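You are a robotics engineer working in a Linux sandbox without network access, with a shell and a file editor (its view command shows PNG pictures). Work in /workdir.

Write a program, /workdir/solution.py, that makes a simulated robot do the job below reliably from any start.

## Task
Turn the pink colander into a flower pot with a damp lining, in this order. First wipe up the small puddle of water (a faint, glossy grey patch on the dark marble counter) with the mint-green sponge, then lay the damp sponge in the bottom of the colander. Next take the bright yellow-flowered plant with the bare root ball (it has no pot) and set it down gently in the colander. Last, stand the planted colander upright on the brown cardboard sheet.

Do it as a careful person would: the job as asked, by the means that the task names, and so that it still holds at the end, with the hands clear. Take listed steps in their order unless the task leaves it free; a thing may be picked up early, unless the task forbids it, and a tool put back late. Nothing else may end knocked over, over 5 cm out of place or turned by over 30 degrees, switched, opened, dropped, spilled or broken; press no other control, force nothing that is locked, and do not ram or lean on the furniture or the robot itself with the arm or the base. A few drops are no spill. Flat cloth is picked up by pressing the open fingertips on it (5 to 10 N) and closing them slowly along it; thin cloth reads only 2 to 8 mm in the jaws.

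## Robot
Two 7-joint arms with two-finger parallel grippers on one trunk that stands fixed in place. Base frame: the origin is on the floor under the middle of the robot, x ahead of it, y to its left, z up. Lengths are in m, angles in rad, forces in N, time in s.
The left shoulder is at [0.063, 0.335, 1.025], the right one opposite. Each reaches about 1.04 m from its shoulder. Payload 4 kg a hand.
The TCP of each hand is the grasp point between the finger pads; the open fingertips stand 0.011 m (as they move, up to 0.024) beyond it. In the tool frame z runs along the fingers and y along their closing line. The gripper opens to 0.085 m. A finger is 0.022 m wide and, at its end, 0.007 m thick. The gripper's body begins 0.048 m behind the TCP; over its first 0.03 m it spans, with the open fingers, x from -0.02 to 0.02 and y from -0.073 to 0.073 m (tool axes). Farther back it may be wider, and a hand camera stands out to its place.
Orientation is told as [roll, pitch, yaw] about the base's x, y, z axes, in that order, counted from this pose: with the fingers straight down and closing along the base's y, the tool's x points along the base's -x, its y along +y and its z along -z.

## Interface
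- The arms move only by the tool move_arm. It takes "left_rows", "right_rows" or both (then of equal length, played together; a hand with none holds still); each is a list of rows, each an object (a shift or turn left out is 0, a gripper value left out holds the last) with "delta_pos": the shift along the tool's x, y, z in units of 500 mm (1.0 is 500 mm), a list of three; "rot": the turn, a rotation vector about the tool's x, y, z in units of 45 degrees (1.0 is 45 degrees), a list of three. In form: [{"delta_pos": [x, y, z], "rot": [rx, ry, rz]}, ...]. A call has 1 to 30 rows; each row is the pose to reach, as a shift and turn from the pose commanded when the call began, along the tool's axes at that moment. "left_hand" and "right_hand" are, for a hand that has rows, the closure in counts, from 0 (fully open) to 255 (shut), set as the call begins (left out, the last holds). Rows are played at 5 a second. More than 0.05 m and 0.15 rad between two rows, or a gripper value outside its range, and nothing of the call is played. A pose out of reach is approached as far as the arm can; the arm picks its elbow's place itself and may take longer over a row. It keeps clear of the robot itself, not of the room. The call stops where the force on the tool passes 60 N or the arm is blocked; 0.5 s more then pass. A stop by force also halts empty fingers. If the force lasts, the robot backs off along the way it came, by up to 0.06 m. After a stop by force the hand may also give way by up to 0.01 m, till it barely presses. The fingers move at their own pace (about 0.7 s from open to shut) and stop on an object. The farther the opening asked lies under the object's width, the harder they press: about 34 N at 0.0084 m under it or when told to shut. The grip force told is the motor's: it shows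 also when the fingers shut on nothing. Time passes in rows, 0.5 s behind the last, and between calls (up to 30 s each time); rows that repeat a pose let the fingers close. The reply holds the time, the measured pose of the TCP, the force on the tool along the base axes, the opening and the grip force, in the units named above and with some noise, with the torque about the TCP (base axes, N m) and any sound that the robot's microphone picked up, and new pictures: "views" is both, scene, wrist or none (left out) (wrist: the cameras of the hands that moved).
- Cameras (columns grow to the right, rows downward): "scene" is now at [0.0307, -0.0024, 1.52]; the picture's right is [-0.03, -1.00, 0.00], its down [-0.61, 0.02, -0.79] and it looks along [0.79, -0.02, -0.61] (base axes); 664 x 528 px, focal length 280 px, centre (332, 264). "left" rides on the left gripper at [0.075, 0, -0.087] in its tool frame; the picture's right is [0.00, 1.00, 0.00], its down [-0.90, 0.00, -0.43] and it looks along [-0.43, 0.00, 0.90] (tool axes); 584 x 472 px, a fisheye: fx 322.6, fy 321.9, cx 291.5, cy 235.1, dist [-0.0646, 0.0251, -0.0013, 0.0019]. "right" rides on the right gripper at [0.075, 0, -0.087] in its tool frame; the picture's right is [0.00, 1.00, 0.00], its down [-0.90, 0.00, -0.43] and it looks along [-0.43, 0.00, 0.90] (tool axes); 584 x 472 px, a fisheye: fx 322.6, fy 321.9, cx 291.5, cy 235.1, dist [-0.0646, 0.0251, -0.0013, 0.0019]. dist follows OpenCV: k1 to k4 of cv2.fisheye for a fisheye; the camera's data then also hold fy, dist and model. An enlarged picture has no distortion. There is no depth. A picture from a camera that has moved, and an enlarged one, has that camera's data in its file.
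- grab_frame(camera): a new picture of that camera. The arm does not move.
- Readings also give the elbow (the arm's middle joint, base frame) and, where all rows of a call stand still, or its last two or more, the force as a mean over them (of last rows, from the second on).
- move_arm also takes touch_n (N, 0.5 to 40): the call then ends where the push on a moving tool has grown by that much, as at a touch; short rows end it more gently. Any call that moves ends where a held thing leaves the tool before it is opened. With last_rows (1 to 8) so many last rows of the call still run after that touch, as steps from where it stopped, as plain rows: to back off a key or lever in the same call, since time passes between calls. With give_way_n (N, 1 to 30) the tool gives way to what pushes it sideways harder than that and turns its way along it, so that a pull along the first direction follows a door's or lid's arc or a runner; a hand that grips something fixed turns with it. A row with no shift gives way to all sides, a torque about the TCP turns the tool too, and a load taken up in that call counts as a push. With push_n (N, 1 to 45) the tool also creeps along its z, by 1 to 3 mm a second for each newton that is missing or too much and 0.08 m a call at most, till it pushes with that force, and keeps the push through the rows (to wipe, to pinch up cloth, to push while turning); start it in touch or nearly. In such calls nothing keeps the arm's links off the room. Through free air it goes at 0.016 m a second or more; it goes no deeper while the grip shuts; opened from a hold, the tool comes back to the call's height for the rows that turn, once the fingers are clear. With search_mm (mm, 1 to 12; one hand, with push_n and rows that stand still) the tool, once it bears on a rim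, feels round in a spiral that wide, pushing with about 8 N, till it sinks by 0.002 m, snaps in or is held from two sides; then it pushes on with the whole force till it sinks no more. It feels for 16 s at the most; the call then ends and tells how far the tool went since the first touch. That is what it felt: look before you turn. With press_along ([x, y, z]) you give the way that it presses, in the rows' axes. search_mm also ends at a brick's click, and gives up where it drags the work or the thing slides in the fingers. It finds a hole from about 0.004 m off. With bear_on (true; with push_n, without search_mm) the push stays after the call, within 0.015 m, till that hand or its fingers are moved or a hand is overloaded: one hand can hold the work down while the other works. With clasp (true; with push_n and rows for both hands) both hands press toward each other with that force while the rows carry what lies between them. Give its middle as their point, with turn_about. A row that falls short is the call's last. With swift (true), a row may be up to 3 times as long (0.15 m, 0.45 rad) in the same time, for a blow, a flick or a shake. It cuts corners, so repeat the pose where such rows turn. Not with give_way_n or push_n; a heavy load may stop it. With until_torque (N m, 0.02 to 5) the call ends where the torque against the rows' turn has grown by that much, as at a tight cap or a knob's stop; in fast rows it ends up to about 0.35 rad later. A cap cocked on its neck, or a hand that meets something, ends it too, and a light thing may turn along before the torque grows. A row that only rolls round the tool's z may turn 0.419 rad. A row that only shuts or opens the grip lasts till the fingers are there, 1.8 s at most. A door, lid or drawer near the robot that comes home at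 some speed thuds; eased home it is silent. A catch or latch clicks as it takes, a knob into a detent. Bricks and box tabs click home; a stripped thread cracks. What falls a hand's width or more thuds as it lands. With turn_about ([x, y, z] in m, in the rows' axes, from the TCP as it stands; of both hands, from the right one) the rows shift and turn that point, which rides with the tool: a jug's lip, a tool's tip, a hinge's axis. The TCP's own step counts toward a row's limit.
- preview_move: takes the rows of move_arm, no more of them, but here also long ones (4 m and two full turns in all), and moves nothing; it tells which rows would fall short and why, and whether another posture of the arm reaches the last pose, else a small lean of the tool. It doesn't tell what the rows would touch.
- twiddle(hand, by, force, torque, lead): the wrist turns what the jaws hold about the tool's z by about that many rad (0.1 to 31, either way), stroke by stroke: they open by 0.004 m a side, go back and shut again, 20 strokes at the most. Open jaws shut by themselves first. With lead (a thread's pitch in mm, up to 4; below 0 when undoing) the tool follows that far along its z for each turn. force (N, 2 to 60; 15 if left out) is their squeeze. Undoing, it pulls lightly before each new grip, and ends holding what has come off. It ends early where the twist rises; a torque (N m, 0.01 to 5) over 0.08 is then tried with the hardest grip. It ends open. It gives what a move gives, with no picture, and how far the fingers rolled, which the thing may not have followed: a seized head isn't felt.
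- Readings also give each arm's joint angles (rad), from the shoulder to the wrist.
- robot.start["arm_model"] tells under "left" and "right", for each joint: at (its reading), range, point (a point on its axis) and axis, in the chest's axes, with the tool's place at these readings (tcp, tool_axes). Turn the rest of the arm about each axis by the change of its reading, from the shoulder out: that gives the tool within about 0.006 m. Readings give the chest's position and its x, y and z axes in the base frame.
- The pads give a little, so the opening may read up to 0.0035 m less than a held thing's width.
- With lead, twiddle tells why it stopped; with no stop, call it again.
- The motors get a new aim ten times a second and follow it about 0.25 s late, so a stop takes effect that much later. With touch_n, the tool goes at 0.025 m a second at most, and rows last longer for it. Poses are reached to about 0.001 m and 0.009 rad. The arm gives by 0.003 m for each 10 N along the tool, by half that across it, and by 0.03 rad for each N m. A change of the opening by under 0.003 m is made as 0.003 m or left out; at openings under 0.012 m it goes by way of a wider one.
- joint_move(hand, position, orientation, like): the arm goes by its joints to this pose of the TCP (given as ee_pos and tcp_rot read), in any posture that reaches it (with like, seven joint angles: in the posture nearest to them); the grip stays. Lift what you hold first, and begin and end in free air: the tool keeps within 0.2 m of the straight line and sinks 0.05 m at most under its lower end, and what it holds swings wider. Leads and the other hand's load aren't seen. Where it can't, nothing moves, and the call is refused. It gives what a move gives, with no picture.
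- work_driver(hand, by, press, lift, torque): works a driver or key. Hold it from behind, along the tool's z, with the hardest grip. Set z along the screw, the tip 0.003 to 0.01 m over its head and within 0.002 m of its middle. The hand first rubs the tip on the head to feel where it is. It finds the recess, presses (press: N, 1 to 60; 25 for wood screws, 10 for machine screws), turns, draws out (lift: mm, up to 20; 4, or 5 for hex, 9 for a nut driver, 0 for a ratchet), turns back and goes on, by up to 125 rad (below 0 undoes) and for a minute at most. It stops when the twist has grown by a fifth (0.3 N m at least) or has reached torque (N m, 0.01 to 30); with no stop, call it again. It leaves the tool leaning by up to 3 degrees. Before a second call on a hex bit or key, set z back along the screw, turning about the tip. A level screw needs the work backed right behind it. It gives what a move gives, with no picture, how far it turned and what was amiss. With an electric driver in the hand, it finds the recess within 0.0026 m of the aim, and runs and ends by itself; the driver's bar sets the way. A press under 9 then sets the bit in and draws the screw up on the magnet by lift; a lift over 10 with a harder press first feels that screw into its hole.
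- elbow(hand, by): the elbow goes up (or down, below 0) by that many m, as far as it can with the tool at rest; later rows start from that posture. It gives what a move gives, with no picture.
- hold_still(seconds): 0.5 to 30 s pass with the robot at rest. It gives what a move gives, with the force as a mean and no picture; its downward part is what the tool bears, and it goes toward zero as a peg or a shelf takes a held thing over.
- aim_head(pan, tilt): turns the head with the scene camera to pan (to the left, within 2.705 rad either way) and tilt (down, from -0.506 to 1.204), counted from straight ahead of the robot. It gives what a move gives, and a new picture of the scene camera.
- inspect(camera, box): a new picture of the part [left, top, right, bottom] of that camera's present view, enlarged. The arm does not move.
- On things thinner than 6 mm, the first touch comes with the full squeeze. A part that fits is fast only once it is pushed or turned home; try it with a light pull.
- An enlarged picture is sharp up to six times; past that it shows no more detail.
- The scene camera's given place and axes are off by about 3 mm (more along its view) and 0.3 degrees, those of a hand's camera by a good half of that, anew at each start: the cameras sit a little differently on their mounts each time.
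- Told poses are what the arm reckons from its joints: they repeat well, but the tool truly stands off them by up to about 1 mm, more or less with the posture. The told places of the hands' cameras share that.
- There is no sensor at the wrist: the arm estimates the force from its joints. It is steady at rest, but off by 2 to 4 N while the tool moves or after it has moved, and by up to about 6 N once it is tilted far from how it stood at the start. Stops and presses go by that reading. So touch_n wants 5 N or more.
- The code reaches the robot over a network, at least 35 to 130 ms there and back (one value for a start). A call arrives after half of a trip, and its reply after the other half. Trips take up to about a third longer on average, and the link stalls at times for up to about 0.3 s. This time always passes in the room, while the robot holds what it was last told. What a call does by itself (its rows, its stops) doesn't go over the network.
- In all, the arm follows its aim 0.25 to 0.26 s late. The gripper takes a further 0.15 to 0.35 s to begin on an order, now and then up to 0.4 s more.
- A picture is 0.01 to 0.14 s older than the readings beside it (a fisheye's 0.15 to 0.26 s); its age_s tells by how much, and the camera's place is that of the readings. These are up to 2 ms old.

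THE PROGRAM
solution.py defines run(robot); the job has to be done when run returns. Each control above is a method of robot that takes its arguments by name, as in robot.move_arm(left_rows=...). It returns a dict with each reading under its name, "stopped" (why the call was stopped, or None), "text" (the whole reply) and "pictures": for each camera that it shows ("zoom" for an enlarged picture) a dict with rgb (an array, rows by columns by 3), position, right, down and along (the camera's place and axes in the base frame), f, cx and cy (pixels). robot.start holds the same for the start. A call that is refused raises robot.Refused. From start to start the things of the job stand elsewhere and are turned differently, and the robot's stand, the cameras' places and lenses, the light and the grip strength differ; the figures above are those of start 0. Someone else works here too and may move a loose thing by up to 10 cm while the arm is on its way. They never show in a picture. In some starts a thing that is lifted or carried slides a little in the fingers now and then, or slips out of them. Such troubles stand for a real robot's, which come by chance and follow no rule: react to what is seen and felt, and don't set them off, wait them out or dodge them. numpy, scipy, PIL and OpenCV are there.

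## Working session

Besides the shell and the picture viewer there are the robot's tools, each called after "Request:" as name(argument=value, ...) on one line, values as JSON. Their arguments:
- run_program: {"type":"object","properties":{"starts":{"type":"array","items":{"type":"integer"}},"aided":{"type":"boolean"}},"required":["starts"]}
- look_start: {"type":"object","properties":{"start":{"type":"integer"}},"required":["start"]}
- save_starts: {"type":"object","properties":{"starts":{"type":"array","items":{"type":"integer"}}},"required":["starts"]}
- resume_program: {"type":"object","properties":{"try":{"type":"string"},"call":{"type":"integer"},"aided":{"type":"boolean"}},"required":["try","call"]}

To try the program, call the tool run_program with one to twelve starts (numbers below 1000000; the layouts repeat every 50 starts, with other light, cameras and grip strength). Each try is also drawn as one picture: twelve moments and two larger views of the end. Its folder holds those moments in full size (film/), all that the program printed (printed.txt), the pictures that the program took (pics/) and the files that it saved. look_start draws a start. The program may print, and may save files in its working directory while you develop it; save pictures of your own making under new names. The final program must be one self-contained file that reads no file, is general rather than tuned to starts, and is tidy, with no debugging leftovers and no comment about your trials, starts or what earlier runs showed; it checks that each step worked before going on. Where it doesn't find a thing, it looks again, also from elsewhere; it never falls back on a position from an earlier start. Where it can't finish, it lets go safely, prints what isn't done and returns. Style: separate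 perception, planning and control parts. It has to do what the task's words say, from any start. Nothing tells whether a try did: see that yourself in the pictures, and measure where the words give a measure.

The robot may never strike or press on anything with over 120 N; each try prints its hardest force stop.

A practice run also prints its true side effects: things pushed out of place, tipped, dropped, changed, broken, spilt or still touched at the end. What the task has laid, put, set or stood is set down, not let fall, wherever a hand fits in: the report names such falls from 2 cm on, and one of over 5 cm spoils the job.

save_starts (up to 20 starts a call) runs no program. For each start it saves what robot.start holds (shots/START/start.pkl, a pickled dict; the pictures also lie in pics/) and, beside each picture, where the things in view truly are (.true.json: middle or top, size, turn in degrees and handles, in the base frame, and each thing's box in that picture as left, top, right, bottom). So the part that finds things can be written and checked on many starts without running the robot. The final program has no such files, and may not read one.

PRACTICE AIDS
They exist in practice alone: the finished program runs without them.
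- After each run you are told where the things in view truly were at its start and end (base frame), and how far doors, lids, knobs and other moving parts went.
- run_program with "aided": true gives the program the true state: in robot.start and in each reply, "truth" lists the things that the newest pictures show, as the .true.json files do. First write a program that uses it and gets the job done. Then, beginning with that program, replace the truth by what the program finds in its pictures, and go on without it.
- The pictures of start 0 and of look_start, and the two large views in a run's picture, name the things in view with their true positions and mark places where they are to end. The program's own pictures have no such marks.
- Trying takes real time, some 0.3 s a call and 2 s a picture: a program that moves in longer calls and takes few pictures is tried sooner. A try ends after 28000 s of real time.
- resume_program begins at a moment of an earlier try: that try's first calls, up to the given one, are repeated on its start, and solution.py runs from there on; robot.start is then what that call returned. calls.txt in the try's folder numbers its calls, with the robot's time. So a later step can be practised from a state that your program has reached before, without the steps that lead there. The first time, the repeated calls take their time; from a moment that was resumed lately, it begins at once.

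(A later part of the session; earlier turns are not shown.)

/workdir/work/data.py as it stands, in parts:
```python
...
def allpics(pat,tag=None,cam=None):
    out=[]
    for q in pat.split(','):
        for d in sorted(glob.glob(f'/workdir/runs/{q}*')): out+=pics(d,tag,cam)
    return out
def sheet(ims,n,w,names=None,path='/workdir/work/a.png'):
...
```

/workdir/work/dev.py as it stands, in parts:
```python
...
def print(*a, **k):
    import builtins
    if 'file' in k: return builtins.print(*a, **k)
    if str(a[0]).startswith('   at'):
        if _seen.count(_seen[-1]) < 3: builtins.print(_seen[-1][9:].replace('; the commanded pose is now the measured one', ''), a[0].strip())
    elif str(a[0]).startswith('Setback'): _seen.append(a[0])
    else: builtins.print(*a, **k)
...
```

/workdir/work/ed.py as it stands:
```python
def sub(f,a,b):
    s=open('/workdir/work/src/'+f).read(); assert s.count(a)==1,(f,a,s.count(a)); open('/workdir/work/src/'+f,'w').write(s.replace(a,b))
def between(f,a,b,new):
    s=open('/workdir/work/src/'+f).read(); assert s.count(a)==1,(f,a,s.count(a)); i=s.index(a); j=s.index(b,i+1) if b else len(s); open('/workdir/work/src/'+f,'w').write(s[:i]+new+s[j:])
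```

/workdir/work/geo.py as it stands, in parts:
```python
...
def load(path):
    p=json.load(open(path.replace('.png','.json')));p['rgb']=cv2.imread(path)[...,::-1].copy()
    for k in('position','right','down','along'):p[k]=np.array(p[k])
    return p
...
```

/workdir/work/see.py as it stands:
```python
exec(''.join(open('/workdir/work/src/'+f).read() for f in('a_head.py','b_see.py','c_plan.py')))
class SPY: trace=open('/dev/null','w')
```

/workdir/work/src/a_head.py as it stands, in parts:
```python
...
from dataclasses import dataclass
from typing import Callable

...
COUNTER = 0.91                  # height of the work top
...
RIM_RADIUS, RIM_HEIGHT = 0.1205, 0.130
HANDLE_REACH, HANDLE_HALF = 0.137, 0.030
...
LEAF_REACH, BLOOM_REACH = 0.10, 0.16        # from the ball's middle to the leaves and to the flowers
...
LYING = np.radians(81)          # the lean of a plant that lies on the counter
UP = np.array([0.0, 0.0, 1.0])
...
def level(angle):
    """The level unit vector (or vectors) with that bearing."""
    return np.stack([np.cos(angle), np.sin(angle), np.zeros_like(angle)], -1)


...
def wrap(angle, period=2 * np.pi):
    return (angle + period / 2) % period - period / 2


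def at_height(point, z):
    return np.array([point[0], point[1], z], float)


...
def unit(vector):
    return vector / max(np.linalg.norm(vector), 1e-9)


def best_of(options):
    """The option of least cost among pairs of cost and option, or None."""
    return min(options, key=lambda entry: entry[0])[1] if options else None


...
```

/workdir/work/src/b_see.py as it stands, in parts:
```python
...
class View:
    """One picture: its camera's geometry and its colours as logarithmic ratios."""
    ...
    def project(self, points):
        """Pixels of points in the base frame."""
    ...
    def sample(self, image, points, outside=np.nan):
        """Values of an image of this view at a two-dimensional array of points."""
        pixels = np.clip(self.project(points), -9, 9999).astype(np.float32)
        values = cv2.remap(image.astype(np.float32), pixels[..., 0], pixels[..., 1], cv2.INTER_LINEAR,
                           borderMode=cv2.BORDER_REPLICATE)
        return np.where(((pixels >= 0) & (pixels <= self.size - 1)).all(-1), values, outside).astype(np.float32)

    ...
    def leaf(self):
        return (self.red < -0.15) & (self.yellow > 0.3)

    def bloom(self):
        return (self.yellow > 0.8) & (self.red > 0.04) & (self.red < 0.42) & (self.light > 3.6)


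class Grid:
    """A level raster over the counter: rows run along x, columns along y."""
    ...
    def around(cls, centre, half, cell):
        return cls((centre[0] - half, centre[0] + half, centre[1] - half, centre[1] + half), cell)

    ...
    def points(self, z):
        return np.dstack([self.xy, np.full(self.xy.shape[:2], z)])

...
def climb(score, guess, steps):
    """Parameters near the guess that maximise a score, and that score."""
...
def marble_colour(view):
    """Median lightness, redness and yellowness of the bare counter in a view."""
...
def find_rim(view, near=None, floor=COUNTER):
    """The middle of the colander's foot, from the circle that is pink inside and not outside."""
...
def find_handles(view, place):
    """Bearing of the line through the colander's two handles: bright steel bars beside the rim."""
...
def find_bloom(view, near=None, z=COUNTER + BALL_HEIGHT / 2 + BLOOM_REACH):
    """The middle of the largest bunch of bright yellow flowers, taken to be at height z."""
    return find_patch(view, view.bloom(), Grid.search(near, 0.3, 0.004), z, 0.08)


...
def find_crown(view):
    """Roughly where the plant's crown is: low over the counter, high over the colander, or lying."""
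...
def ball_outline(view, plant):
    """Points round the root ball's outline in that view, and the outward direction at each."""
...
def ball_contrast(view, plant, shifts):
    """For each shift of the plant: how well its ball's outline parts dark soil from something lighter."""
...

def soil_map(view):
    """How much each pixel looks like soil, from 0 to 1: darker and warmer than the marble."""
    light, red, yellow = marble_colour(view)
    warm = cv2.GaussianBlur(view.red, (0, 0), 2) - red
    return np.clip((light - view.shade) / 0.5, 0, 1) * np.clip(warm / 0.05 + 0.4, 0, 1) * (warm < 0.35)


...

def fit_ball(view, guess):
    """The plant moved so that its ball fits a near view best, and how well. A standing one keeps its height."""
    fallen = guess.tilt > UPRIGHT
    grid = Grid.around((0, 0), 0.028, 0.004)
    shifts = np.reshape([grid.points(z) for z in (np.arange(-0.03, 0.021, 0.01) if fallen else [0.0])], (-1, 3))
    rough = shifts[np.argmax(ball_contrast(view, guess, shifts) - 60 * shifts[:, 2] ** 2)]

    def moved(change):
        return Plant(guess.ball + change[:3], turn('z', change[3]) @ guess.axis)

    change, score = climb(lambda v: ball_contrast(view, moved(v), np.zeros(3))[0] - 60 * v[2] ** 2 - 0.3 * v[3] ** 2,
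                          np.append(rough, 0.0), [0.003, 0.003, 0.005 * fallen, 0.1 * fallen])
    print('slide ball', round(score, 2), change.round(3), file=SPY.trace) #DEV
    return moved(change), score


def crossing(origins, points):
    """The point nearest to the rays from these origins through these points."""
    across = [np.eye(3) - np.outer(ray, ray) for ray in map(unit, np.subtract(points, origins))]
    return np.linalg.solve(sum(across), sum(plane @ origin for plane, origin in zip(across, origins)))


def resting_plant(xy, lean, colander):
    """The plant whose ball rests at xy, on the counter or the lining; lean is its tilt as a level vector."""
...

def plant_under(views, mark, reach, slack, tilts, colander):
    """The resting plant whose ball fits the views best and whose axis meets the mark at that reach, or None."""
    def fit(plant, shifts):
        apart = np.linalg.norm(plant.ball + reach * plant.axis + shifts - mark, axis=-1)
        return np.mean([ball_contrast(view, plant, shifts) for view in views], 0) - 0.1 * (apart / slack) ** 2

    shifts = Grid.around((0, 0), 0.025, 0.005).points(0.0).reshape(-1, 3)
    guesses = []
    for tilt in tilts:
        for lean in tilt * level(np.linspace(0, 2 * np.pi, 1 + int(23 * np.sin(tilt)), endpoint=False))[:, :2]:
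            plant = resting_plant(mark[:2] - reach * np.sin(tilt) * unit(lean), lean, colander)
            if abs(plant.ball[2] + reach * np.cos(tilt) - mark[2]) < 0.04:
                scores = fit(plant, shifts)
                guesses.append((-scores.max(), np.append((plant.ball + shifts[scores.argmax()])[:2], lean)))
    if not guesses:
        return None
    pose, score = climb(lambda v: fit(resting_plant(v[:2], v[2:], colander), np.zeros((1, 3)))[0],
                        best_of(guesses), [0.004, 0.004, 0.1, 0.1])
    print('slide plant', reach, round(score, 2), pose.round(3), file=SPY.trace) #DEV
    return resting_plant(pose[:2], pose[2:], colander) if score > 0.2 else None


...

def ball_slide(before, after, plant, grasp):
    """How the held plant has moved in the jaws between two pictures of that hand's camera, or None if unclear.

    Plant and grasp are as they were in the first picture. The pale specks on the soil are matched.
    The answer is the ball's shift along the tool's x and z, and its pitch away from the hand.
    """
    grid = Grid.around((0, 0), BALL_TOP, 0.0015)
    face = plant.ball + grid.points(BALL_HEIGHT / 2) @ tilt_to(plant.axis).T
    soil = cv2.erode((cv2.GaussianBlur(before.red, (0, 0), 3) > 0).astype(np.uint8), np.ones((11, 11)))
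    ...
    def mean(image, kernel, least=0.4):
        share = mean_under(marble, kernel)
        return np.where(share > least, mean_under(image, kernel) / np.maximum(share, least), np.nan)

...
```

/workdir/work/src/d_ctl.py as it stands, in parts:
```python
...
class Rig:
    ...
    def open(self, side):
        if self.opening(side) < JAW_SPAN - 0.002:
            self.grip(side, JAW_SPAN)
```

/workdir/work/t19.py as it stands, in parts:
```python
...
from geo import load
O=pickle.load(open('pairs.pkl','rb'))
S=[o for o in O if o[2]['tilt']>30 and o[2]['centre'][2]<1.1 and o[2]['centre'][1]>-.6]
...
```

View /workdir/work/a.png

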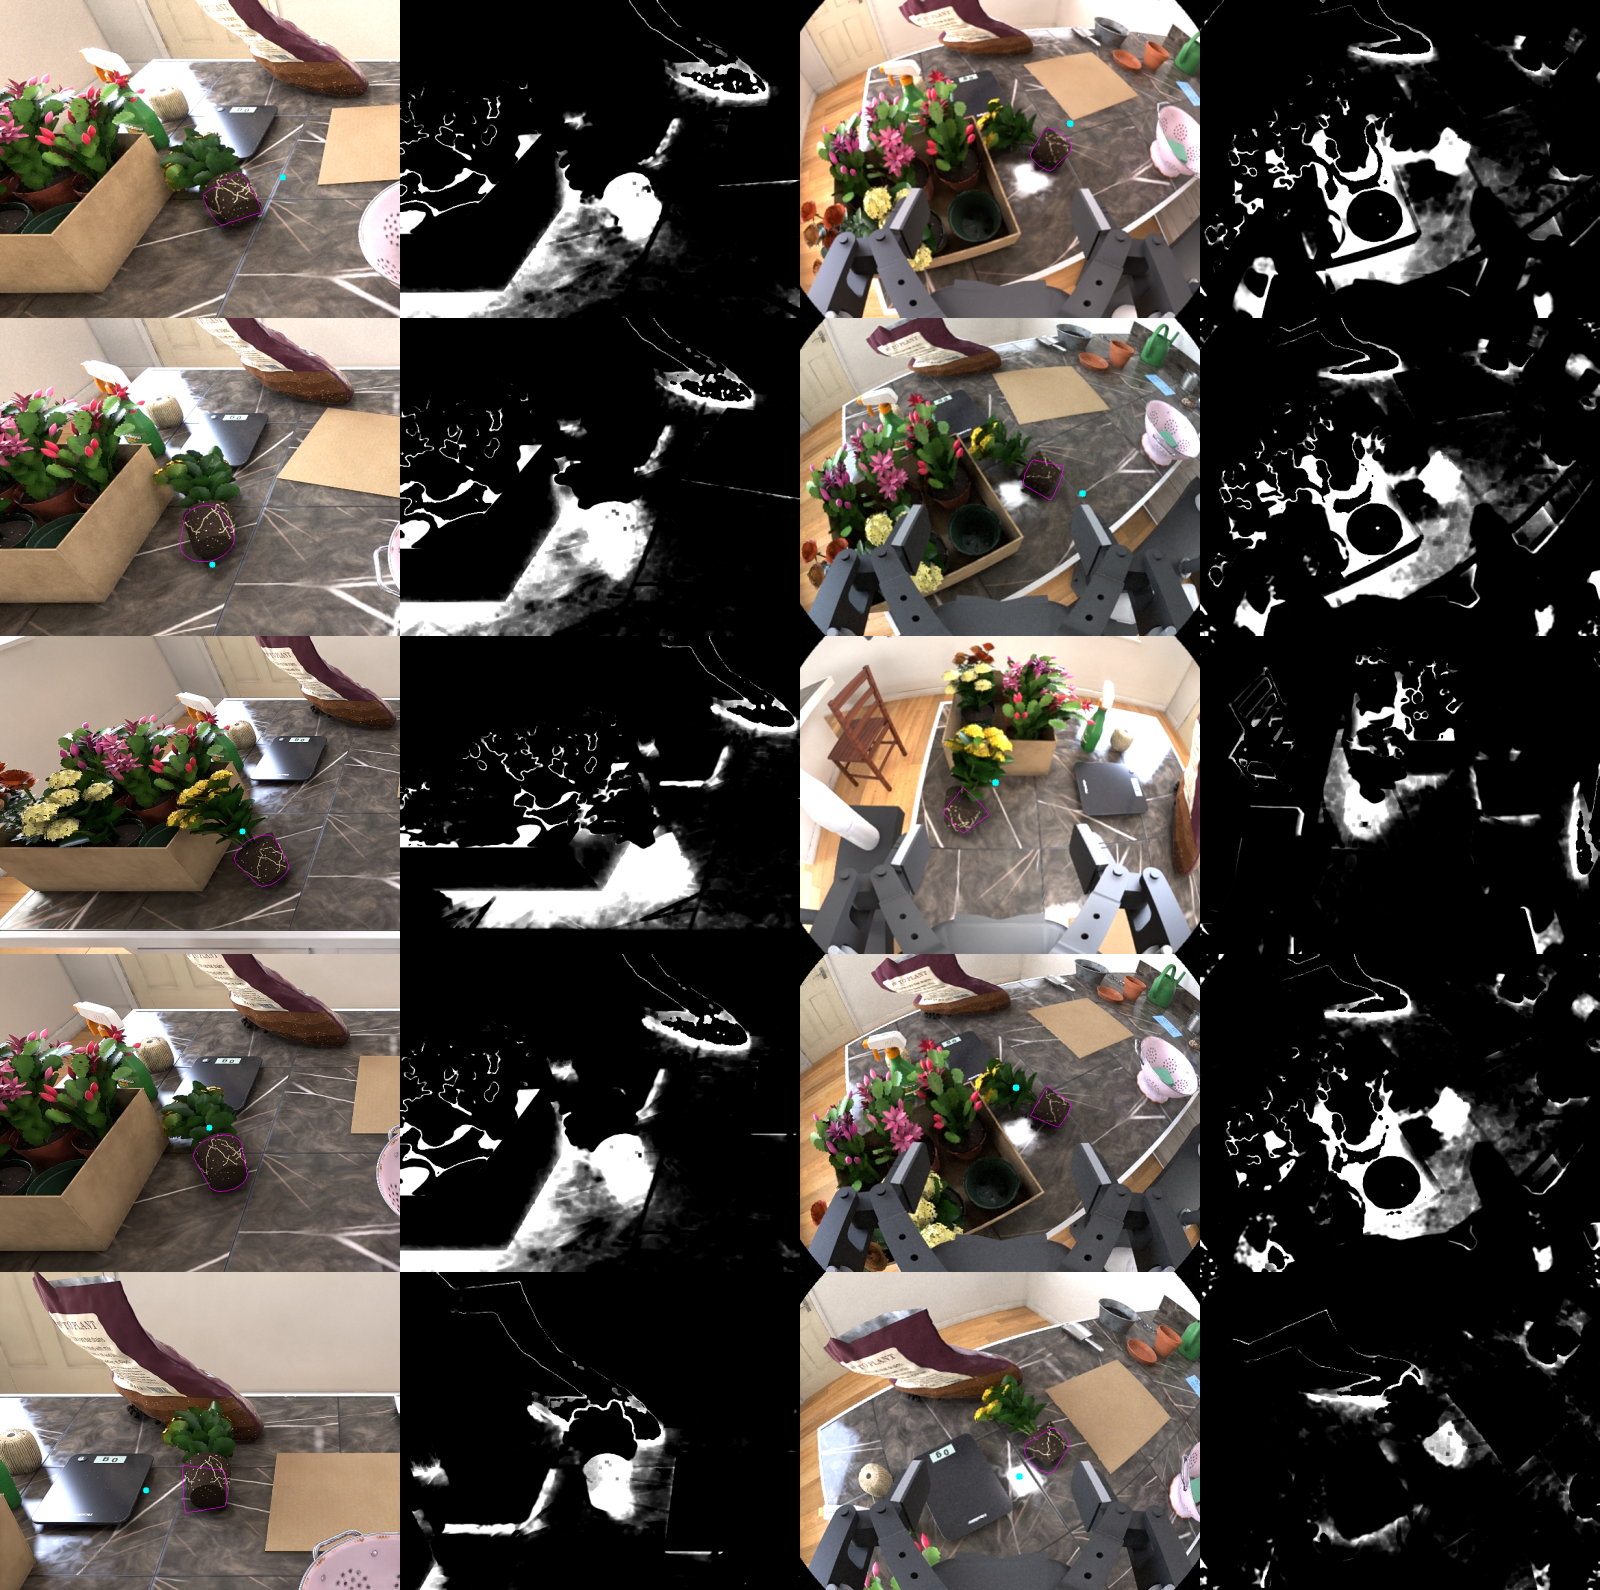

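```bash
cd /workdir/work; cat > /tmp/e.py <<'E'
from ed import *
between('b_see.py','def soil_map(','def fit_ball(','''@lru_cache(maxsize=4)
def plant_maps(view):
    """How much each pixel looks like soil, which is darker and warmer than the marble, and like the crown."""
    light, red, _ = marble_colour(view)
    warm = cv2.GaussianBlur(view.red, (0, 0), 2) - red
    soil = np.clip((light - view.shade) / 0.5, 0, 1) * np.clip(warm / 0.05 + 0.4, 0, 1) * (warm < 0.35)
    return soil, cv2.blur((view.leaf() | view.bloom()).astype(np.float32), (7, 7))


def plant_colours(view, plant, shifts):
    """For each shift of the plant: how well soil fills its ball's outline, and leaves or flowers its crown."""
    edge = ball_outline(view, plant)[0][::4] - plant.ball
    ball = np.vstack([0.4 * edge, 0.75 * edge])
    crown = np.vstack([reach * plant.axis + 0.6 * edge for reach in (LEAF_REACH, BLOOM_REACH - 0.02)])
    middle = plant.ball + np.reshape(shifts, (-1, 1, 3))
    return np.mean([view.sample(image, middle + part, 0).mean(1) for image, part in zip(plant_maps(view), (ball, crown))], 0)


def plant_likeness(views, plant, shifts):
    """For each shift of the plant: how well it fits these views, by its ball's outline and by its colours."""
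    return np.mean([ball_contrast(view, plant, shifts) + plant_colours(view, plant, shifts) for view in views], 0)


''')
between('b_see.py','def plant_under(','def ball_slide(','''def best_plant(guesses, fit, colander):
    """The resting plant that fits best, starting from the best of the guesses; None if it fits too badly."""
    if not guesses:
        return None
    pose, score = climb(lambda v: fit(resting_plant(v[:2], v[2:], colander), np.zeros((1, 3)))[0],
                        best_of(guesses), [0.004, 0.004, 0.1, 0.1])
    print('slide plant', round(score, 2), pose.round(3), file=SPY.trace) #DEV
    return resting_plant(pose[:2], pose[2:], colander) if score > 0.8 else None


def plant_under(views, bloom, colander):
    """The plant, at any lean, whose flowers are at that point."""
    def fit(plant, shifts):
        apart = np.linalg.norm(plant.ball + BLOOM_REACH * plant.axis + shifts - bloom, axis=-1)
        return plant_likeness(views, plant, shifts) - 60 * apart ** 2

    shifts = Grid.around((0, 0), 0.025, 0.005).points(0.0).reshape(-1, 3)
    guesses = []
    for tilt in np.linspace(0, LYING, 5):
        for lean in tilt * level(np.linspace(0, 2 * np.pi, 1 + int(23 * np.sin(tilt)), endpoint=False))[:, :2]:
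            plant = resting_plant(bloom[:2] - BLOOM_REACH * np.sin(tilt) * unit(lean), lean, colander)
            if abs(plant.ball[2] + BLOOM_REACH * np.cos(tilt) - bloom[2]) < 0.04:
                scores = fit(plant, shifts)
                guesses.append((-scores.max(), np.append((plant.ball + shifts[scores.argmax()])[:2], lean)))
    return best_plant(guesses, fit, colander)


def plant_lying(views, near, colander):
    """The plant that lies on the counter somewhere round that point."""
    everywhere = Grid.around((0, 0), 0.27, 0.008).points(0.0).reshape(-1, 3)
    guesses = []
    for lean in LYING * level(np.radians(np.arange(0, 360, 15)))[:, :2]:
        plant = resting_plant(near[:2], lean, at_height(near + 1, COUNTER))
        shifts = everywhere[np.argsort(sum(plant_colours(view, plant, everywhere) for view in views))[-60:]]
        scores = plant_likeness(views, plant, shifts)
        guesses.append((-scores.max(), np.append((plant.ball + shifts[scores.argmax()])[:2], lean)))
    return best_plant(guesses, lambda plant, shifts: plant_likeness(views, plant, shifts), colander)


def find_plant(views, near, colander):
    """The plant in any pose, or None. Some view has to show its yellow flowers."""
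    sightings = [point for point in (find_bloom(view, near, near[2]) for view in views) if point is not None]
    plant = None
    if len(sightings) == len(views):
        plant = plant_under(views, crossing([view.origin for view in views], sightings), colander)
    if plant is None and sightings:
        plant = plant_lying(views, near, colander)
    return plant


''')
sub('a_head.py','from typing import Callable','from functools import lru_cache\nfrom typing import Callable')
E
PYTHONPATH=. python /tmp/e.py; cat > t20.py <<'E'
import sys,pickle,time,io
from data import *
import see
from see import *
from geo import load
from multiprocessing import Pool
O=pickle.load(open('pairs.pkl','rb'))
S=[o for o in O if o[2]['centre'][2]<1.2 and o[2]['centre'][1]>-.6]
if len(sys.argv)>1: S=[o for o in S if o[2]['tilt']>13]
def f(o):
    a,b,t,c=o
    P=[load(a),load(b)]; V=[View(p) for p in P]
    col=np.array(c['centre']); col[2]=COUNTER if col[0]<.7 else COUNTER+.003
    near=find_crown(V[0]); see.SPY.trace=io.StringIO(); t0=time.time()
    pl=find_plant(V,near,col) if near is not None else None
    s=see.SPY.trace.getvalue().replace('slide plant','').replace('\n',' |')
    if pl is None: return f"{a[14:30]} {t['centre']} t{t['tilt']} NONE {near} {s}",None
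    e=pl.ball+0.0775*pl.axis-t['centre']
    return f"{a[14:30]} {t['centre']} t{t['tilt']} est {np.degrees(pl.tilt):.0f} err {np.round(e*1e3)} {s[:6] if t['tilt']<13 else s} {time.time()-t0:.1f}s",pl
R=Pool(4).map(f,S)
ims=[]
for o,(s,pl) in zip(S,R):
    print(s)
    if o[2]['tilt']>13:
      for fn in o[:2]:
        p=load(fn);v=View(p)
        im=np.clip(p['rgb']*1.3,0,255).astype(np.uint8).copy()
        if pl:
          cv2.polylines(im,[v.project(ball_outline(v,pl)[0]).astype(np.int32)],True,(255,0,255),1)
          cv2.circle(im,tuple(v.project(pl.ball+BLOOM_REACH*pl.axis).astype(int).tolist()),5,(0,255,255),-1)
        ims+=[im]
sheet(ims,6,320)
E
nproc; python t20.py
```

```text
2
044_start0/pics/ [0.723, 0.355, 1.023] t0 est 1 err [-7.  7.  0.]  1.36  1.5s
044_start1/pics/ [0.505, 0.403, 1.023] t0 est 3 err [-7. -8.  1.]  1.33  1.5s
044_start2/pics/ [0.506, 0.363, 1.023] t0 est 1 err [  3. -11.  -0.]  1.16  1.9s
044_start4/pics/ [0.482, 0.351, 1.023] t0 est 4 err [ -6. -12.   2.]  1.31  1.9s
044_start5/pics/ [0.595, 0.334, 1.023] t0 est 2 err [ 8. 13.  1.]  1.52  1.7s
044_start6/pics/ [0.491, 0.309, 1.023] t0 est 2 err [ 7. 11.  0.]  1.39  2.1s
045_start0/pics/ [0.723, 0.355, 1.023] t0 est 1 err [-7.  7.  0.]  1.37  1.6s
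045_start0/pics/ [0.553, -0.161, 1.08] t5 est 7 err [-13.   5.   5.]  1.5 [ 1.6s
045_start0/pics/ [0.906, 0.007, 1.083] t5 est 8 err [-13.   5.   5.]  1.45  1.6s
045_start1/pics/ [0.505, 0.403, 1.023] t0 est 1 err [-11.  -7.  -0.]  1.31  1.8s
045_start1/pics/ [0.57, -0.082, 1.081] t4 est 7 err [ -9. -11.   4.]  1.5 [ 1.6s
045_start1/pics/ [0.927, 0.1, 1.084] t4 est 6 err [ -4. -16.   3.]  1.47  1.5s
045_start13/pics [0.536, 0.235, 1.023] t0 est 2 err [-14.  -1.   1.]  1.42  1.8s
045_start13/pics [0.566, -0.019, 1.08] t5 est 7 err [-15. -10.   5.]  1.52  1.5s
045_start13/pics [0.914, 0.029, 1.083] t4 est 8 err [ -9. -10.   5.]  1.44  1.4s
045_start14/pics [0.409, 0.478, 1.023] t0 est 5 err [-6. -1.  2.]  1.35  1.8s
045_start14/pics [0.488, -0.102, 1.079] t5 est 8 err [-3. 11.  6.]  1.55  1.4s
045_start14/pics [0.848, 0.129, 1.082] t6 est 6 err [-1. 14.  5.]  1.39  1.4s
045_start15/pics [0.43, 0.4, 1.023] t0 est 5 err [-14.  -3.   2.]  1.35  1.8s
045_start15/pics [0.448, 0.018, 1.08] t7 est 8 err [-13.  -4.   5.]  1.42  1.3s
045_start15/pics [0.791, 0.121, 1.083] t7 est 7 err [-13.  -2.   5.]  1.31  1.7s
045_start16/pics [0.422, 0.398, 1.023] t0 est 1 err [ 10. -10.  -0.]  1.22  1.7s
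045_start16/pics [0.449, -0.053, 1.08] t1 est 3 err [ 13. -13.   3.]  1.35  1.4s
045_start16/pics [0.818, 0.065, 1.083] t1 est 1 err [ 13. -14.   2.]  1.46  1.4s
045_start2/pics/ [0.506, 0.363, 1.023] t0 est 2 err [  3. -12.   1.]  1.15  2.0s
045_start2/pics/ [0.424, -0.052, 1.08] t2 est 4 err [ 9. -0.  4.]  1.36  1.5s
045_start2/pics/ [0.834, 0.181, 1.083] t2 est 8 err [ 4. -7.  5.]  1.45  1.9s
045_start4/pics/ [0.482, 0.351, 1.023] t0 est 9 err [-1. -9.  3.]  1.34  1.8s
045_start4/pics/ [0.51, 0.04, 1.081] t1 est 1 err [ -1. -10.   1.]  1.34  1.2s
045_start4/pics/ [0.898, 0.221, 1.084] t2 est 6 err [ -8. -10.   3.]  1.51  1.5s
045_start5/pics/ [0.595, 0.334, 1.023] t0 est 2 err [ 7. 13.  1.]  1.5 [ 1.9s
045_start5/pics/ [0.543, -0.205, 1.079] t3 est 3 err [ 8. 15.  4.]  1.54  1.5s
045_start5/pics/ [0.859, -0.039, 1.083] t3 est 4 err [14.  5.  4.]  1.44  1.4s
045_start6/pics/ [0.491, 0.309, 1.023] t0 est 2 err [5. 9. 1.]  1.43  1.6s
045_start6/pics/ [0.527, -0.029, 1.08] t3 est 3 err [ 3. 12.  3.]  1.46  1.6s
045_start6/pics/ [0.879, 0.006, 1.083] t3 est 3 err [-0. 13.  3.]  1.38  1.5s
045_start8/pics/ [0.634, 0.395, 1.023] t0 est 1 err [15.  5. -0.]  1.44  1.9s
045_start8/pics/ [0.453, -0.081, 1.08] t3 est 2 err [11.  9.  3.]  1.51  1.6s
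045_start8/pics/ [0.84, 0.09, 1.083] t3 est 0 err [18.  8.  2.]  1.43  1.6s
045_start9/pics/ [0.571, 0.353, 1.023] t0 est 8 err [-5. -9.  3.]  1.42  1.7s
045_start9/pics/ [0.484, -0.046, 1.082] t5 est 4 err [-8. -8.  1.]  1.36  1.5s
045_start9/pics/ [0.842, 0.171, 1.085] t5 est 8 err [ 7. -9.  3.]  1.5 [ 1.3s
046_start17/pics [0.615, 0.206, 1.023] t0 est 3 err [ 4. 13.  1.]  1.41  1.7s
046_start17/pics [0.614, 0.207, 1.023] t0 est 2 err [ 7. 14.  0.]  1.38  1.8s
046_start17/pics [0.51, -0.113, 1.079] t5 est 7 err [-6. 13.  6.]  1.55  1.7s
046_start17/pics [0.889, -0.101, 1.083] t5 est 8 err [ 4. 15.  5.]  1.39  1.4s
046_start18/pics [0.636, 0.266, 1.023] t0 est 1 err [ 10. -13.   0.]  1.42  1.6s
046_start18/pics [0.531, -0.07, 1.08] t6 est 5 err [17. -8.  4.]  1.47  1.3s
046_start18/pics [0.891, -0.051, 1.084] t6 est 6 err [ 15. -13.   3.]  1.27  1.5s
046_start19/pics [0.418, 0.349, 1.023] t0 est 8 err [ -1. -13.   3.]  1.28  1.7s
046_start19/pics [0.438, -0.014, 1.08] t3 est 3 err [ -4. -12.   3.]  1.38  1.4s
046_start19/pics [0.8, 0.113, 1.083] t3 est 2 err [  6. -10.   2.]  1.47  1.4s
046_start20/pics [0.61, 0.364, 1.023] t0 est 4 err [-7. 13.  1.]  1.38  1.8s
046_start20/pics [0.669, 0.475, 0.955] t81 est 81 err [ 10. -12.   4.]  1.41 [0.62  0.415 1.105 0.893] | 6.1s
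046_start20/pics [0.836, 0.064, 1.026] t0 est 9 err [-5. -5.  0.]  1.41  2.2s
046_start20/pics [0.493, 0.024, 1.08] t6 est 5 err [-14.  -6.   4.]  1.44  1.7s
046_start20/pics [0.886, 0.136, 1.084] t6 est 6 err [ -5. -13.   3.]  1.49  1.7s
046_start21/pics [0.419, 0.415, 1.023] t0 est 6 err [19.  7.  2.]  1.34  1.8s
046_start21/pics [0.457, 0.014, 1.079] t4 est 3 err [17.  8.  4.]  1.46  1.8s
046_start21/pics [0.464, 0.017, 1.079] t4 est 4 err [15.  9.  5.]  1.49  1.8s
046_start21/pics [0.852, -0.002, 1.083] t4 est 8 err [11. 12.  5.]  1.42  1.9s
046_start22/pics [0.594, 0.372, 1.023] t0 est 4 err [-9. -5.  1.]  1.26  1.6s
046_start22/pics [0.424, 0.09, 1.081] t5 est 4 err [-4. -9.  3.]  1.4 [ 1.6s
046_start22/pics [0.812, 0.062, 1.085] t5 est 1 err [-6. -7.  0.]  1.42  1.5s
046_start23/pics [0.365, 0.316, 1.023] t0 est 4 err [14.  1.  1.]  1.25  2.6s
046_start23/pics [0.436, -0.051, 1.08] t2 est 5 err [9. 5. 4.]  1.48  1.7s
046_start23/pics [0.808, -0.036, 1.083] t2 est 4 err [10.  5.  4.]  1.48  1.7s
046_start24/pics [0.632, 0.379, 1.023] t0 est 2 err [  1. -13.   0.]  1.43  1.8s
046_start24/pics [0.495, -0.051, 1.08] t3 est 3 err [ 11. -13.   3.]  1.47  1.6s
046_start24/pics [0.863, -0.099, 1.083] t3 est 4 err [16. -0.  3.]  1.44  1.8s
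046_start25/pics [0.501, 0.379, 1.023] t0 est 2 err [  5. -15.   0.]  1.17  1.2s
046_start25/pics [0.583, 0.424, 0.966] t81 est 82 err [ 11. -13.  -8.]  1.41 [0.523 0.382 1.331 0.54 ] | 5.1s
046_start25/pics [0.738, 0.115, 1.026] t0 est 1 err [  2. -18.  -3.]  1.44  1.7s
046_start25/pics [0.735, 0.098, 1.026] t0 est 2 err [  3. -16.  -3.]  1.44  1.9s
046_start25/pics [0.401, -0.064, 1.081] t4 est 4 err [  4. -17.   3.]  1.41  0.8s
046_start25/pics [0.802, 0.124, 1.085] t4 est 0 err [  3. -15.  -0.]  1.43  1.6s
046_start26/pics [0.43, 0.361, 1.023] t0 est 0 err [ 15. -13.  -0.]  1.12  1.5s
046_start26/pics [0.455, 0.397, 1.018] t37 est 32 err [ 13. -16.   5.]  1.25 [0.444 0.348 0.319 0.449] | 1.1s
046_start26/pics [0.531, 0.313, 1.023] t0 est 5 err [ 11. -18.   2.]  1.15  1.6s
046_start26/pics [0.613, 0.375, 0.956] t81 est 82 err [ 12. -16.   2.]  1.46 [0.558 0.321 1.255 0.7  ] | 4.3s
046_start26/pics [0.696, 0.273, 1.023] t0 est 3 err [  7. -17.   1.]  1.27  1.1s
046_start26/pics [0.699, 0.275, 1.023] t0 est 2 err [  5. -16.   1.]  1.26  1.2s
046_start26/pics [0.889, 0.24, 0.961] t81 est 81 err [  6. -13.  -1.]  1.22 [0.82  0.21  1.386 0.299] | 2.5s
046_start27/pics [0.6, 0.451, 1.023] t0 est 1 err [15.  2. -0.]  1.54  0.8s
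046_start27/pics [0.454, 0.018, 1.079] t5 est 8 err [9. 9. 6.]  1.5 [ 1.8s
046_start27/pics [0.815, 0.018, 1.083] t5 est 7 err [12.  7.  5.]  1.45  1.3s
046_start28/pics [0.562, 0.35, 1.023] t0 est 2 err [ 9. 12.  0.]  1.52  1.2s
046_start28/pics [0.546, -0.022, 1.085] t11 est 8 err [-0. 11.  0.]  1.65  0.9s
046_start28/pics [0.919, 0.074, 1.083] t3 est 7 err [-6.  6.  5.]  1.4 [ 1.0s
```

```bash
cd /workdir/work; cat tr.py; python tr.py 046 21 96 108; cat > t21.py <<'E'
import sys,pickle,time,io
from data import *
import see
from see import *
from geo import load
from multiprocessing import Pool
O=pickle.load(open('pairs.pkl','rb'))
S=[o for o in O if o[2]['centre'][2]<1.2 and o[2]['centre'][1]>-.6 and o[2]['tilt']<13][::5]
def f(o):
    a,b,t,c=o
    P=[load(a),load(b)]; V=[View(p) for p in P]
    col=np.array(c['centre']); col[2]=COUNTER if col[0]<.7 else COUNTER+.003
    near=find_crown(V[0]); see.SPY.trace=io.StringIO(); t0=time.time()
    plant_lying(V,near,col)
    bl=crossing([v.origin for v in V],[find_bloom(v,near,near[2]) for v in V])
    plant_under(V,bl+[0.08,0,-.03],col); plant_under(V,bl+[0,0.09,-.08],col)
    return f"{a[14:30]} {t['centre']} "+see.SPY.trace.getvalue().replace('slide plant','').replace('\n',' |')
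for s in Pool(2).map(f,S): print(s)
E
python t21.py
```

```text
import sys,glob,re
# tr.py run start from to
d=glob.glob(f'/workdir/runs/{sys.argv[1]}_start{sys.argv[2]}')[0]
a=int(sys.argv[3]);b=int(sys.argv[4]) if len(sys.argv)>4 else 999
for l in open(d+'/trace.txt'):
    if l.startswith("slide"): continue
    n=int(l.split()[0])
    if a<=n<=b and ('move_arm' in l or 'joint_move' in l or 'elbow' in l):
        l=l.replace('move_arm ','').replace(', ',' ')
        l=re.sub(r'(?<![0-9])0\.','.',l)
        l=re.sub(r'stopped in row (\d+) \(\w+ hand\):',r'r\1',l)
        print(l.strip()[:250])
97 189.2 locate_plant.search.inspect_plant joint_move l [.3396 .4685 1.2844] F [.4 .5 1.5] w .085 g .1 q [-.9 -.2 .0 1.4 -.5 1.7 .8] | co[.474 .012 .976] 14.0 t0 ye[.457 .014 1.079] 105.0 t4
98 192.4 locate_plant.search.inspect_plant joint_move l [.2178 .6866 1.2797] F [-.2 .2 1.2] w .085 g .0 q [-1.1 -.1 .1 1.2 .0 1.6 .0] | co[.474 .012 .976] 14.0 t0 ye[.457 .014 1.079] 105.0 t4
99 195.1 stand.carry_colander r [.2189 -.6864 1.2801] F [2.6 .3 1.2] w .0452 g .1 q [-1.3 -.0 -.1 1.2 -.0 1.6 .0] | co[.474 .012 .976] 14.0 t0 ye[.457 .014 1.079] 105.0 t4
100 198.5 stand.carry_colander joint_move r [.4581 -.403 1.199] F [.1 2.0 1.4] w .0452 g .0 q [-.2 -.0 -.1 1.5 .1 1.3 .5] | co[.474 .012 .976] 14.0 t0 ye[.457 .014 1.079] 105.0 t4
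101 202.1 stand.carry_colander joint_move r [.3371 -.0408 1.1182] F [1.2 .8 2.0] w .0452 g .1 q [.8 -.0 -.1 1.7 .2 1.1 .9] | co[.474 .012 .976] 14.0 t0 ye[.457 .014 1.079] 105.0 t4
103 204.2 stand.carry_colander r [.3591 -.0335 1.0665] F [-2.4 .0 8.1] w .046 g 2.3 q [.8 .0 -.1 1.8 .3 .9 .9] | co[.474 .012 .976] 14.0 t0 ye[.458 .014 1.079] 105.0 t4
104 205.6 stand.carry_colander r [.36 -.0326 1.0652] F [-.6 .9 .1] w .0452 g .1 q [.8 .0 -.1 1.8 .3 .9 .9] | co[.481 .015 .976] 14.0 t0 ye[.464 .017 1.079] 105.0 t4 STOP r4 the force on the tool changed by as much as was asked; the
105 208.4 retreat r [.3222 -.047 1.157] F [1.2 1.3 1.7] w .0452 g .0 q [.8 -.1 -.2 1.7 .2 1.2 .9] | co[.481 .015 .976] 14.0 t0 ye[.464 .017 1.079] 105.0 t4
106 211.7 survey.clear_hands joint_move r [.4485 -.3962 1.2177] F [.3 .9 -.1] w .0452 g .1 q [-.0 -.1 .1 1.4 .1 1.4 .5] |
107 215.4 survey.clear_hands joint_move r [.219 -.6862 1.28] F [.9 1.5 2.0] w .0452 g .1 q [-1.0 -.1 .1 1.2 .0 1.6 -.0] |
108 217.5 survey.clear_hands r [.2192 -.686 1.2801] F [.6 1.6 2.3] w .085 g .1 q [-1.0 -.1 .1 1.2 .0 1.6 -.0] |
044_start0/pics/ [0.723, 0.355, 1.023]  0.99 [0.704 0.359 1.336 0.718] | 1.0 [0.694 0.357 0.489 0.015] | 0.64 [0.643 0.316 0.615 0.765] |
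044_start6/pics/ [0.491, 0.309, 1.023]  1.03 [0.474 0.31  1.031 0.867] | 1.14 [ 0.495  0.321  0.095 -0.006] | 0.79 [0.488 0.281 0.059 1.058] |
045_start1/pics/ [0.57, -0.082, 1.081]  1.08 [ 0.558 -0.086 -0.02   1.61 ] | 1.14 [ 0.55  -0.084  0.395 -0.054] | 0.7 [ 0.526 -0.137  0.437  0.832] |
045_start14/pics [0.409, 0.478, 1.023]  1.1 [0.404 0.486 0.971 1.042] | 1.07 [ 0.399  0.483  0.161 -0.03 ] | 0.84 [0.409 0.436 0.076 1.024] |
045_start15/pics [0.791, 0.121, 1.083]  0.91 [ 0.777  0.131  0.099 -1.438] | 0.97 [ 0.754  0.123  0.603 -0.043] | 0.44 [ 0.814  0.03  -0.133  0.947] |
045_start2/pics/ [0.424, -0.052, 1.08]  0.93 [ 0.437 -0.058  0.585  1.309] | 1.15 [ 0.437 -0.056  0.164 -0.034] | 0.76 [ 0.422 -0.075 -0.008  1.028] |
045_start5/pics/ [0.595, 0.334, 1.023]  1.13 [0.603 0.348 1.231 0.799] | 1.24 [ 0.603  0.349  0.155 -0.018] | 0.58 [ 0.475  0.406  1.102 -0.05 ] |
045_start6/pics/ [0.879, 0.006, 1.083]  1.11 [0.882 0.019 0.103 1.434] | 1.2 [ 0.87   0.021  0.415 -0.037] | 0.68 [ 0.863 -0.023  0.094  1.159] |
045_start9/pics/ [0.484, -0.046, 1.082]  0.91 [ 0.472 -0.048  1.406 -0.668] | 0.92 [ 0.466 -0.05   0.515 -0.089] | 0.64 [ 0.454 -0.098  0.358  0.963] |
046_start17/pics [0.889, -0.101, 1.083]  0.78 [ 1.01  -0.093 -0.014  1.352] | 1.21 [ 0.903 -0.082  0.33  -0.091] | 0.63 [ 0.864 -0.121  0.124  1.002] |
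046_start19/pics [0.438, -0.014, 1.08]  0.98 [ 0.428 -0.024  0.22   1.419] | 1.01 [ 0.429 -0.027  0.194  0.054] | 0.73 [ 0.4   -0.044  0.406  0.933] |
046_start20/pics [0.886, 0.136, 1.084]  0.64 [ 0.892  0.09   0.658 -1.058] | 1.34 [ 0.863  0.128  0.565 -0.051] | 0.5 [0.835 0.111 0.705 0.666] |
046_start22/pics [0.594, 0.372, 1.023]  0.98 [0.573 0.362 1.231 0.696] | 0.92 [0.581 0.361 0.671 0.078] | 0.65 [0.538 0.346 0.635 0.788] |
046_start23/pics [0.808, -0.036, 1.083]  1.16 [ 0.826 -0.029  0.288  1.399] | 1.23 [ 0.822 -0.027  0.331 -0.038] | 0.7 [ 0.801 -0.056  0.088  1.074] |
046_start25/pics [0.738, 0.115, 1.026]  1.17 [0.734 0.096 1.457 0.222] | 1.0 [0.723 0.094 0.63  0.057] | 0.62 [0.737 0.083 0.123 0.868] |
046_start26/pics [0.531, 0.313, 1.023]  0.96 [0.527 0.283 1.14  0.804] | 1.03 [0.523 0.286 0.502 0.271] | 0.89 [0.531 0.278 0.222 1.013] |
046_start27/pics [0.815, 0.018, 1.083]  1.05 [ 0.837  0.024  0.403 -1.476] | 1.14 [0.824 0.025 0.332 0.026] | 0.66 [ 0.832  0.017 -0.112  0.846] |
```

```bash
cd /workdir/work; cat > t22.py <<'E'
from data import *
from see import *
ims=[]
for p in allpics('045,046'):
    if p['cam']=='zoom' and p['tag'].endswith('survey'):
        t=p['truth']['colander']; v=View(p); fl=COUNTER+(.003 if t['centre'][0]>.7 else 0)
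        pl=find_rim(v,at_height(t['centre'],fl),fl)
        if pl is None: print(p['file'],'no rim'); continue
        y=find_handles(v,pl)
        e=None if y is None else round(np.degrees(wrap(y-np.radians(t['yaw']),np.pi)))
        if t['centre'][0]<.7 and (e is None or abs(abs(e)-0)>8 and abs(abs(e)-90)>8): print(p['file'][14:],t['centre'],t['yaw'],e)
        if p['run']=='046_start21': print('21',t['yaw'],e); ims.append(p['rgb'])
ims+=[p['rgb'] for p in allpics('046_start21') if 'carry_colander' in p['tag']]
sheet(ims,4,450)
E
python t22.py
```

```text
045_start14/pics/046_zoom.png [0.487, -0.079, 0.976] 85.0 9
045_start14/pics/062_zoom.png [0.487, -0.079, 0.976] 85.0 9
045_start14/pics/104_zoom.png [0.487, -0.079, 0.976] 85.0 9
045_start16/pics/008_zoom.png [0.465, -0.056, 0.976] -105.0 11
045_start16/pics/045_zoom.png [0.465, -0.056, 0.976] -105.0 12
045_start16/pics/061_zoom.png [0.465, -0.056, 0.976] -105.0 11
045_start5/pics/109_zoom.png [0.55, -0.191, 0.976] -3.0 9
045_start8/pics/008_zoom.png [0.469, -0.07, 0.976] -109.0 9
045_start8/pics/045_zoom.png [0.469, -0.07, 0.976] -109.0 10
045_start8/pics/061_zoom.png [0.469, -0.07, 0.976] -109.0 10
045_start8/pics/109_zoom.png [0.468, -0.074, 0.976] -110.0 9
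046_start18/pics/008_zoom.png [0.547, -0.077, 0.976] 151.0 9
046_start18/pics/046_zoom.png [0.547, -0.077, 0.976] 151.0 9
046_start18/pics/063_zoom.png [0.547, -0.077, 0.976] 151.0 9
046_start18/pics/111_zoom.png [0.546, -0.078, 0.976] 151.0 9
046_start19/pics/008_zoom.png [0.431, -0.03, 0.976] -2.0 22
046_start19/pics/046_zoom.png [0.431, -0.03, 0.976] -2.0 16
046_start19/pics/062_zoom.png [0.431, -0.03, 0.976] -2.0 21
046_start20/pics/007_zoom.png [0.477, 0.022, 0.976] 170.0 9
046_start20/pics/045_zoom.png [0.477, 0.022, 0.976] 170.0 9
046_start20/pics/171_zoom.png [0.474, 0.02, 0.976] 170.0 9
046_start21/pics/008_zoom.png [0.476, 0.017, 0.976] 15.0 -37
21 15.0 -37
046_start21/pics/046_zoom.png [0.476, 0.017, 0.976] 15.0 -31
21 15.0 -31
046_start21/pics/063_zoom.png [0.476, 0.017, 0.976] 15.0 -29
21 15.0 -29
046_start21/pics/112_zoom.png [0.474, 0.012, 0.976] 14.0 -47
21 14.0 -47
21 14.0 5
21 26.0 5
046_start22/pics/115_zoom.png [0.411, 0.077, 0.976] 85.0 9
046_start23/pics/114_zoom.png [0.451, -0.047, 0.976] 83.0 9
046_start28/pics/110_zoom.png [0.534, -0.029, 0.976] -179.0 None
```

View /workdir/work/a.png

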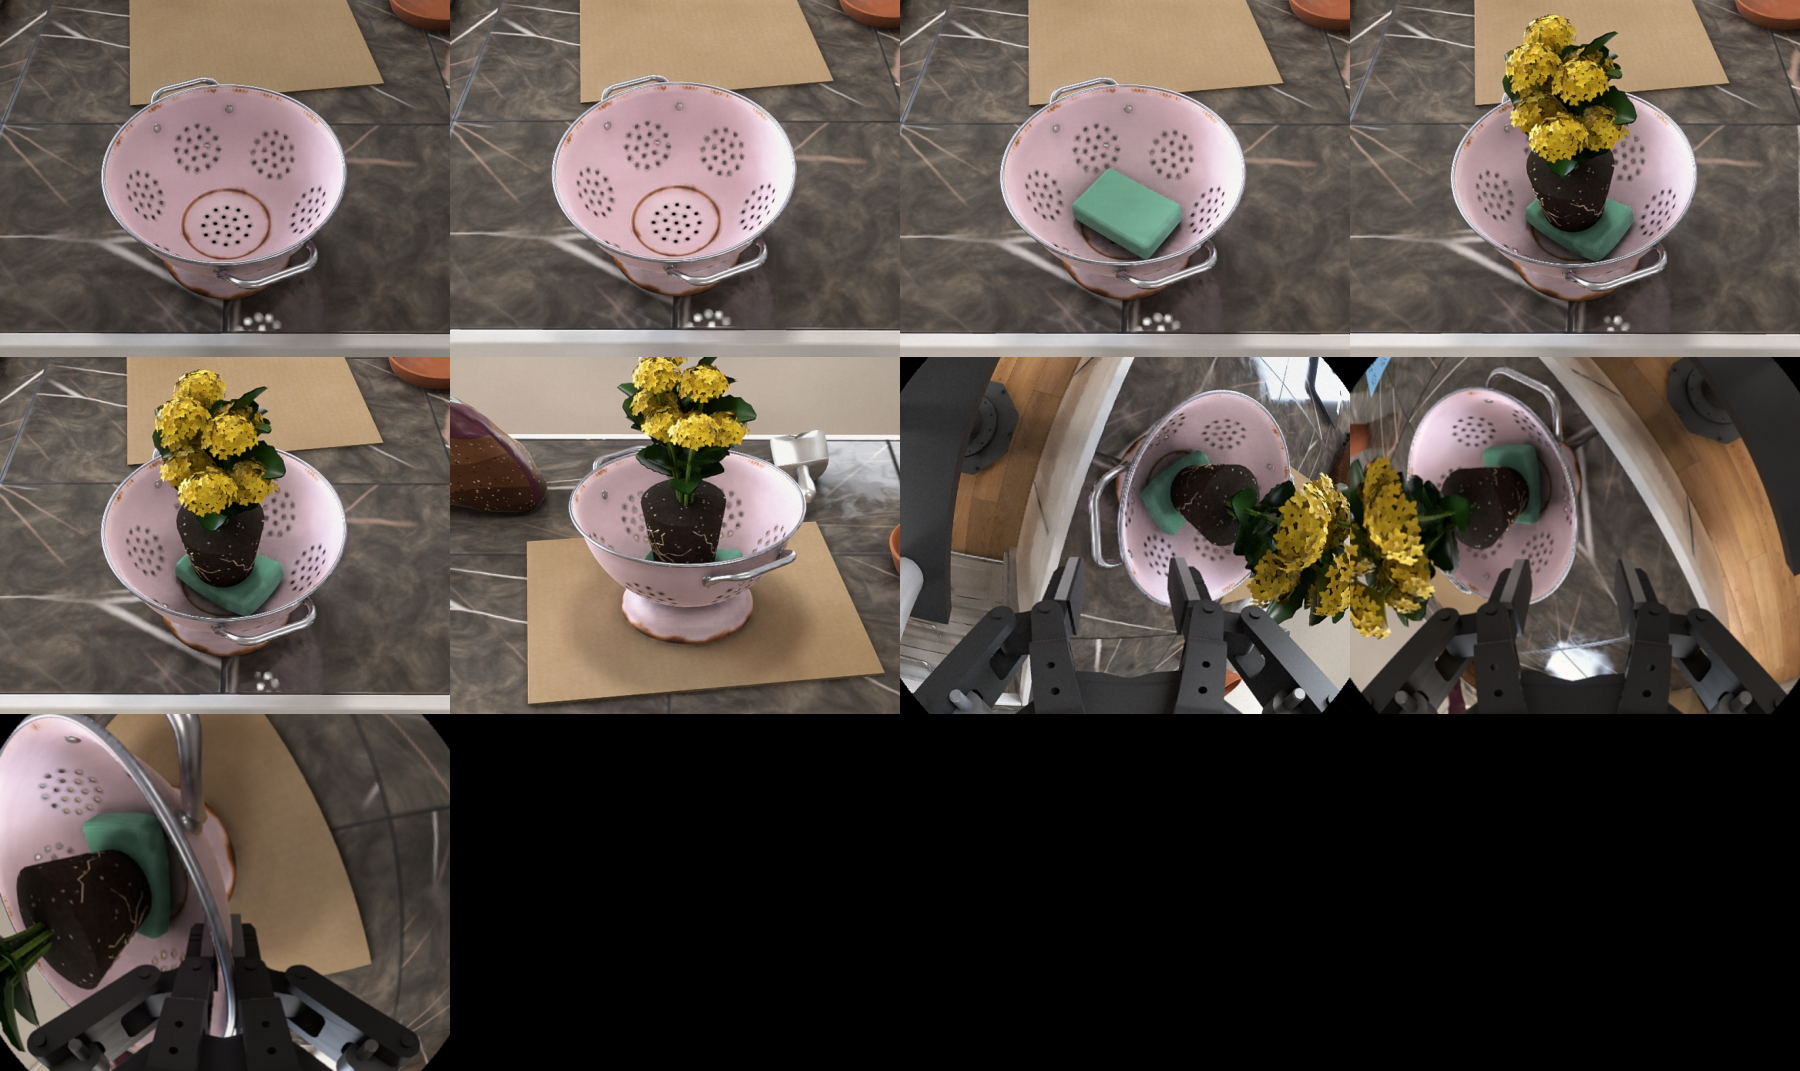

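```bash
cd /workdir/work; cat > t23.py <<'E'
from data import *
from see import *
ims=[]
S=[p for p in allpics('046_start21,046_start19,046_start28,045_start16') if p['cam']=='zoom' and p['tag'].endswith('survey') and p['truth']['colander']['centre'][0]<.7]
S=[S[i] for i in (0,3,5,8,-5,-1)]
for p in S:
    t=p['truth']['colander']; view=View(p); place=find_rim(view,at_height(t['centre'],COUNTER))
    light, red, yellow = marble_colour(view)
    steel = (view.light > light + 0.2) & (abs(view.red - red + 0.06) < 0.09) & (view.yellow < yellow + 0.03)
    im=np.array(p['rgb']).astype(np.uint8).copy(); im2=im.copy(); im2[steel]=(0,255,0)
    for r in (HANDLE_REACH,HANDLE_REACH+.012):
        cv2.polylines(im2,[view.project(place+RIM_HEIGHT*UP+r*level(np.linspace(0,6.283,60))).astype(np.int32)],True,(255,0,0),1)
    print(p['file'],np.round([light,red,yellow],2))
    ims+=[im2]
sheet(ims,3,620)
E
python t23.py
```

```text
/workdir/runs/046_start21/pics/008_zoom.png [4.29 0.09 0.09]
/workdir/runs/046_start21/pics/112_zoom.png [4.48 0.09 0.09]
/workdir/runs/046_start19/pics/008_zoom.png [4.13 0.1  0.08]
/workdir/runs/046_start19/pics/116_zoom.png [4.1  0.1  0.08]
/workdir/runs/046_start28/pics/110_zoom.png [4.52 0.11 0.05]
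/workdir/runs/045_start16/pics/111_zoom.png [4.31 0.07 0.04]
```

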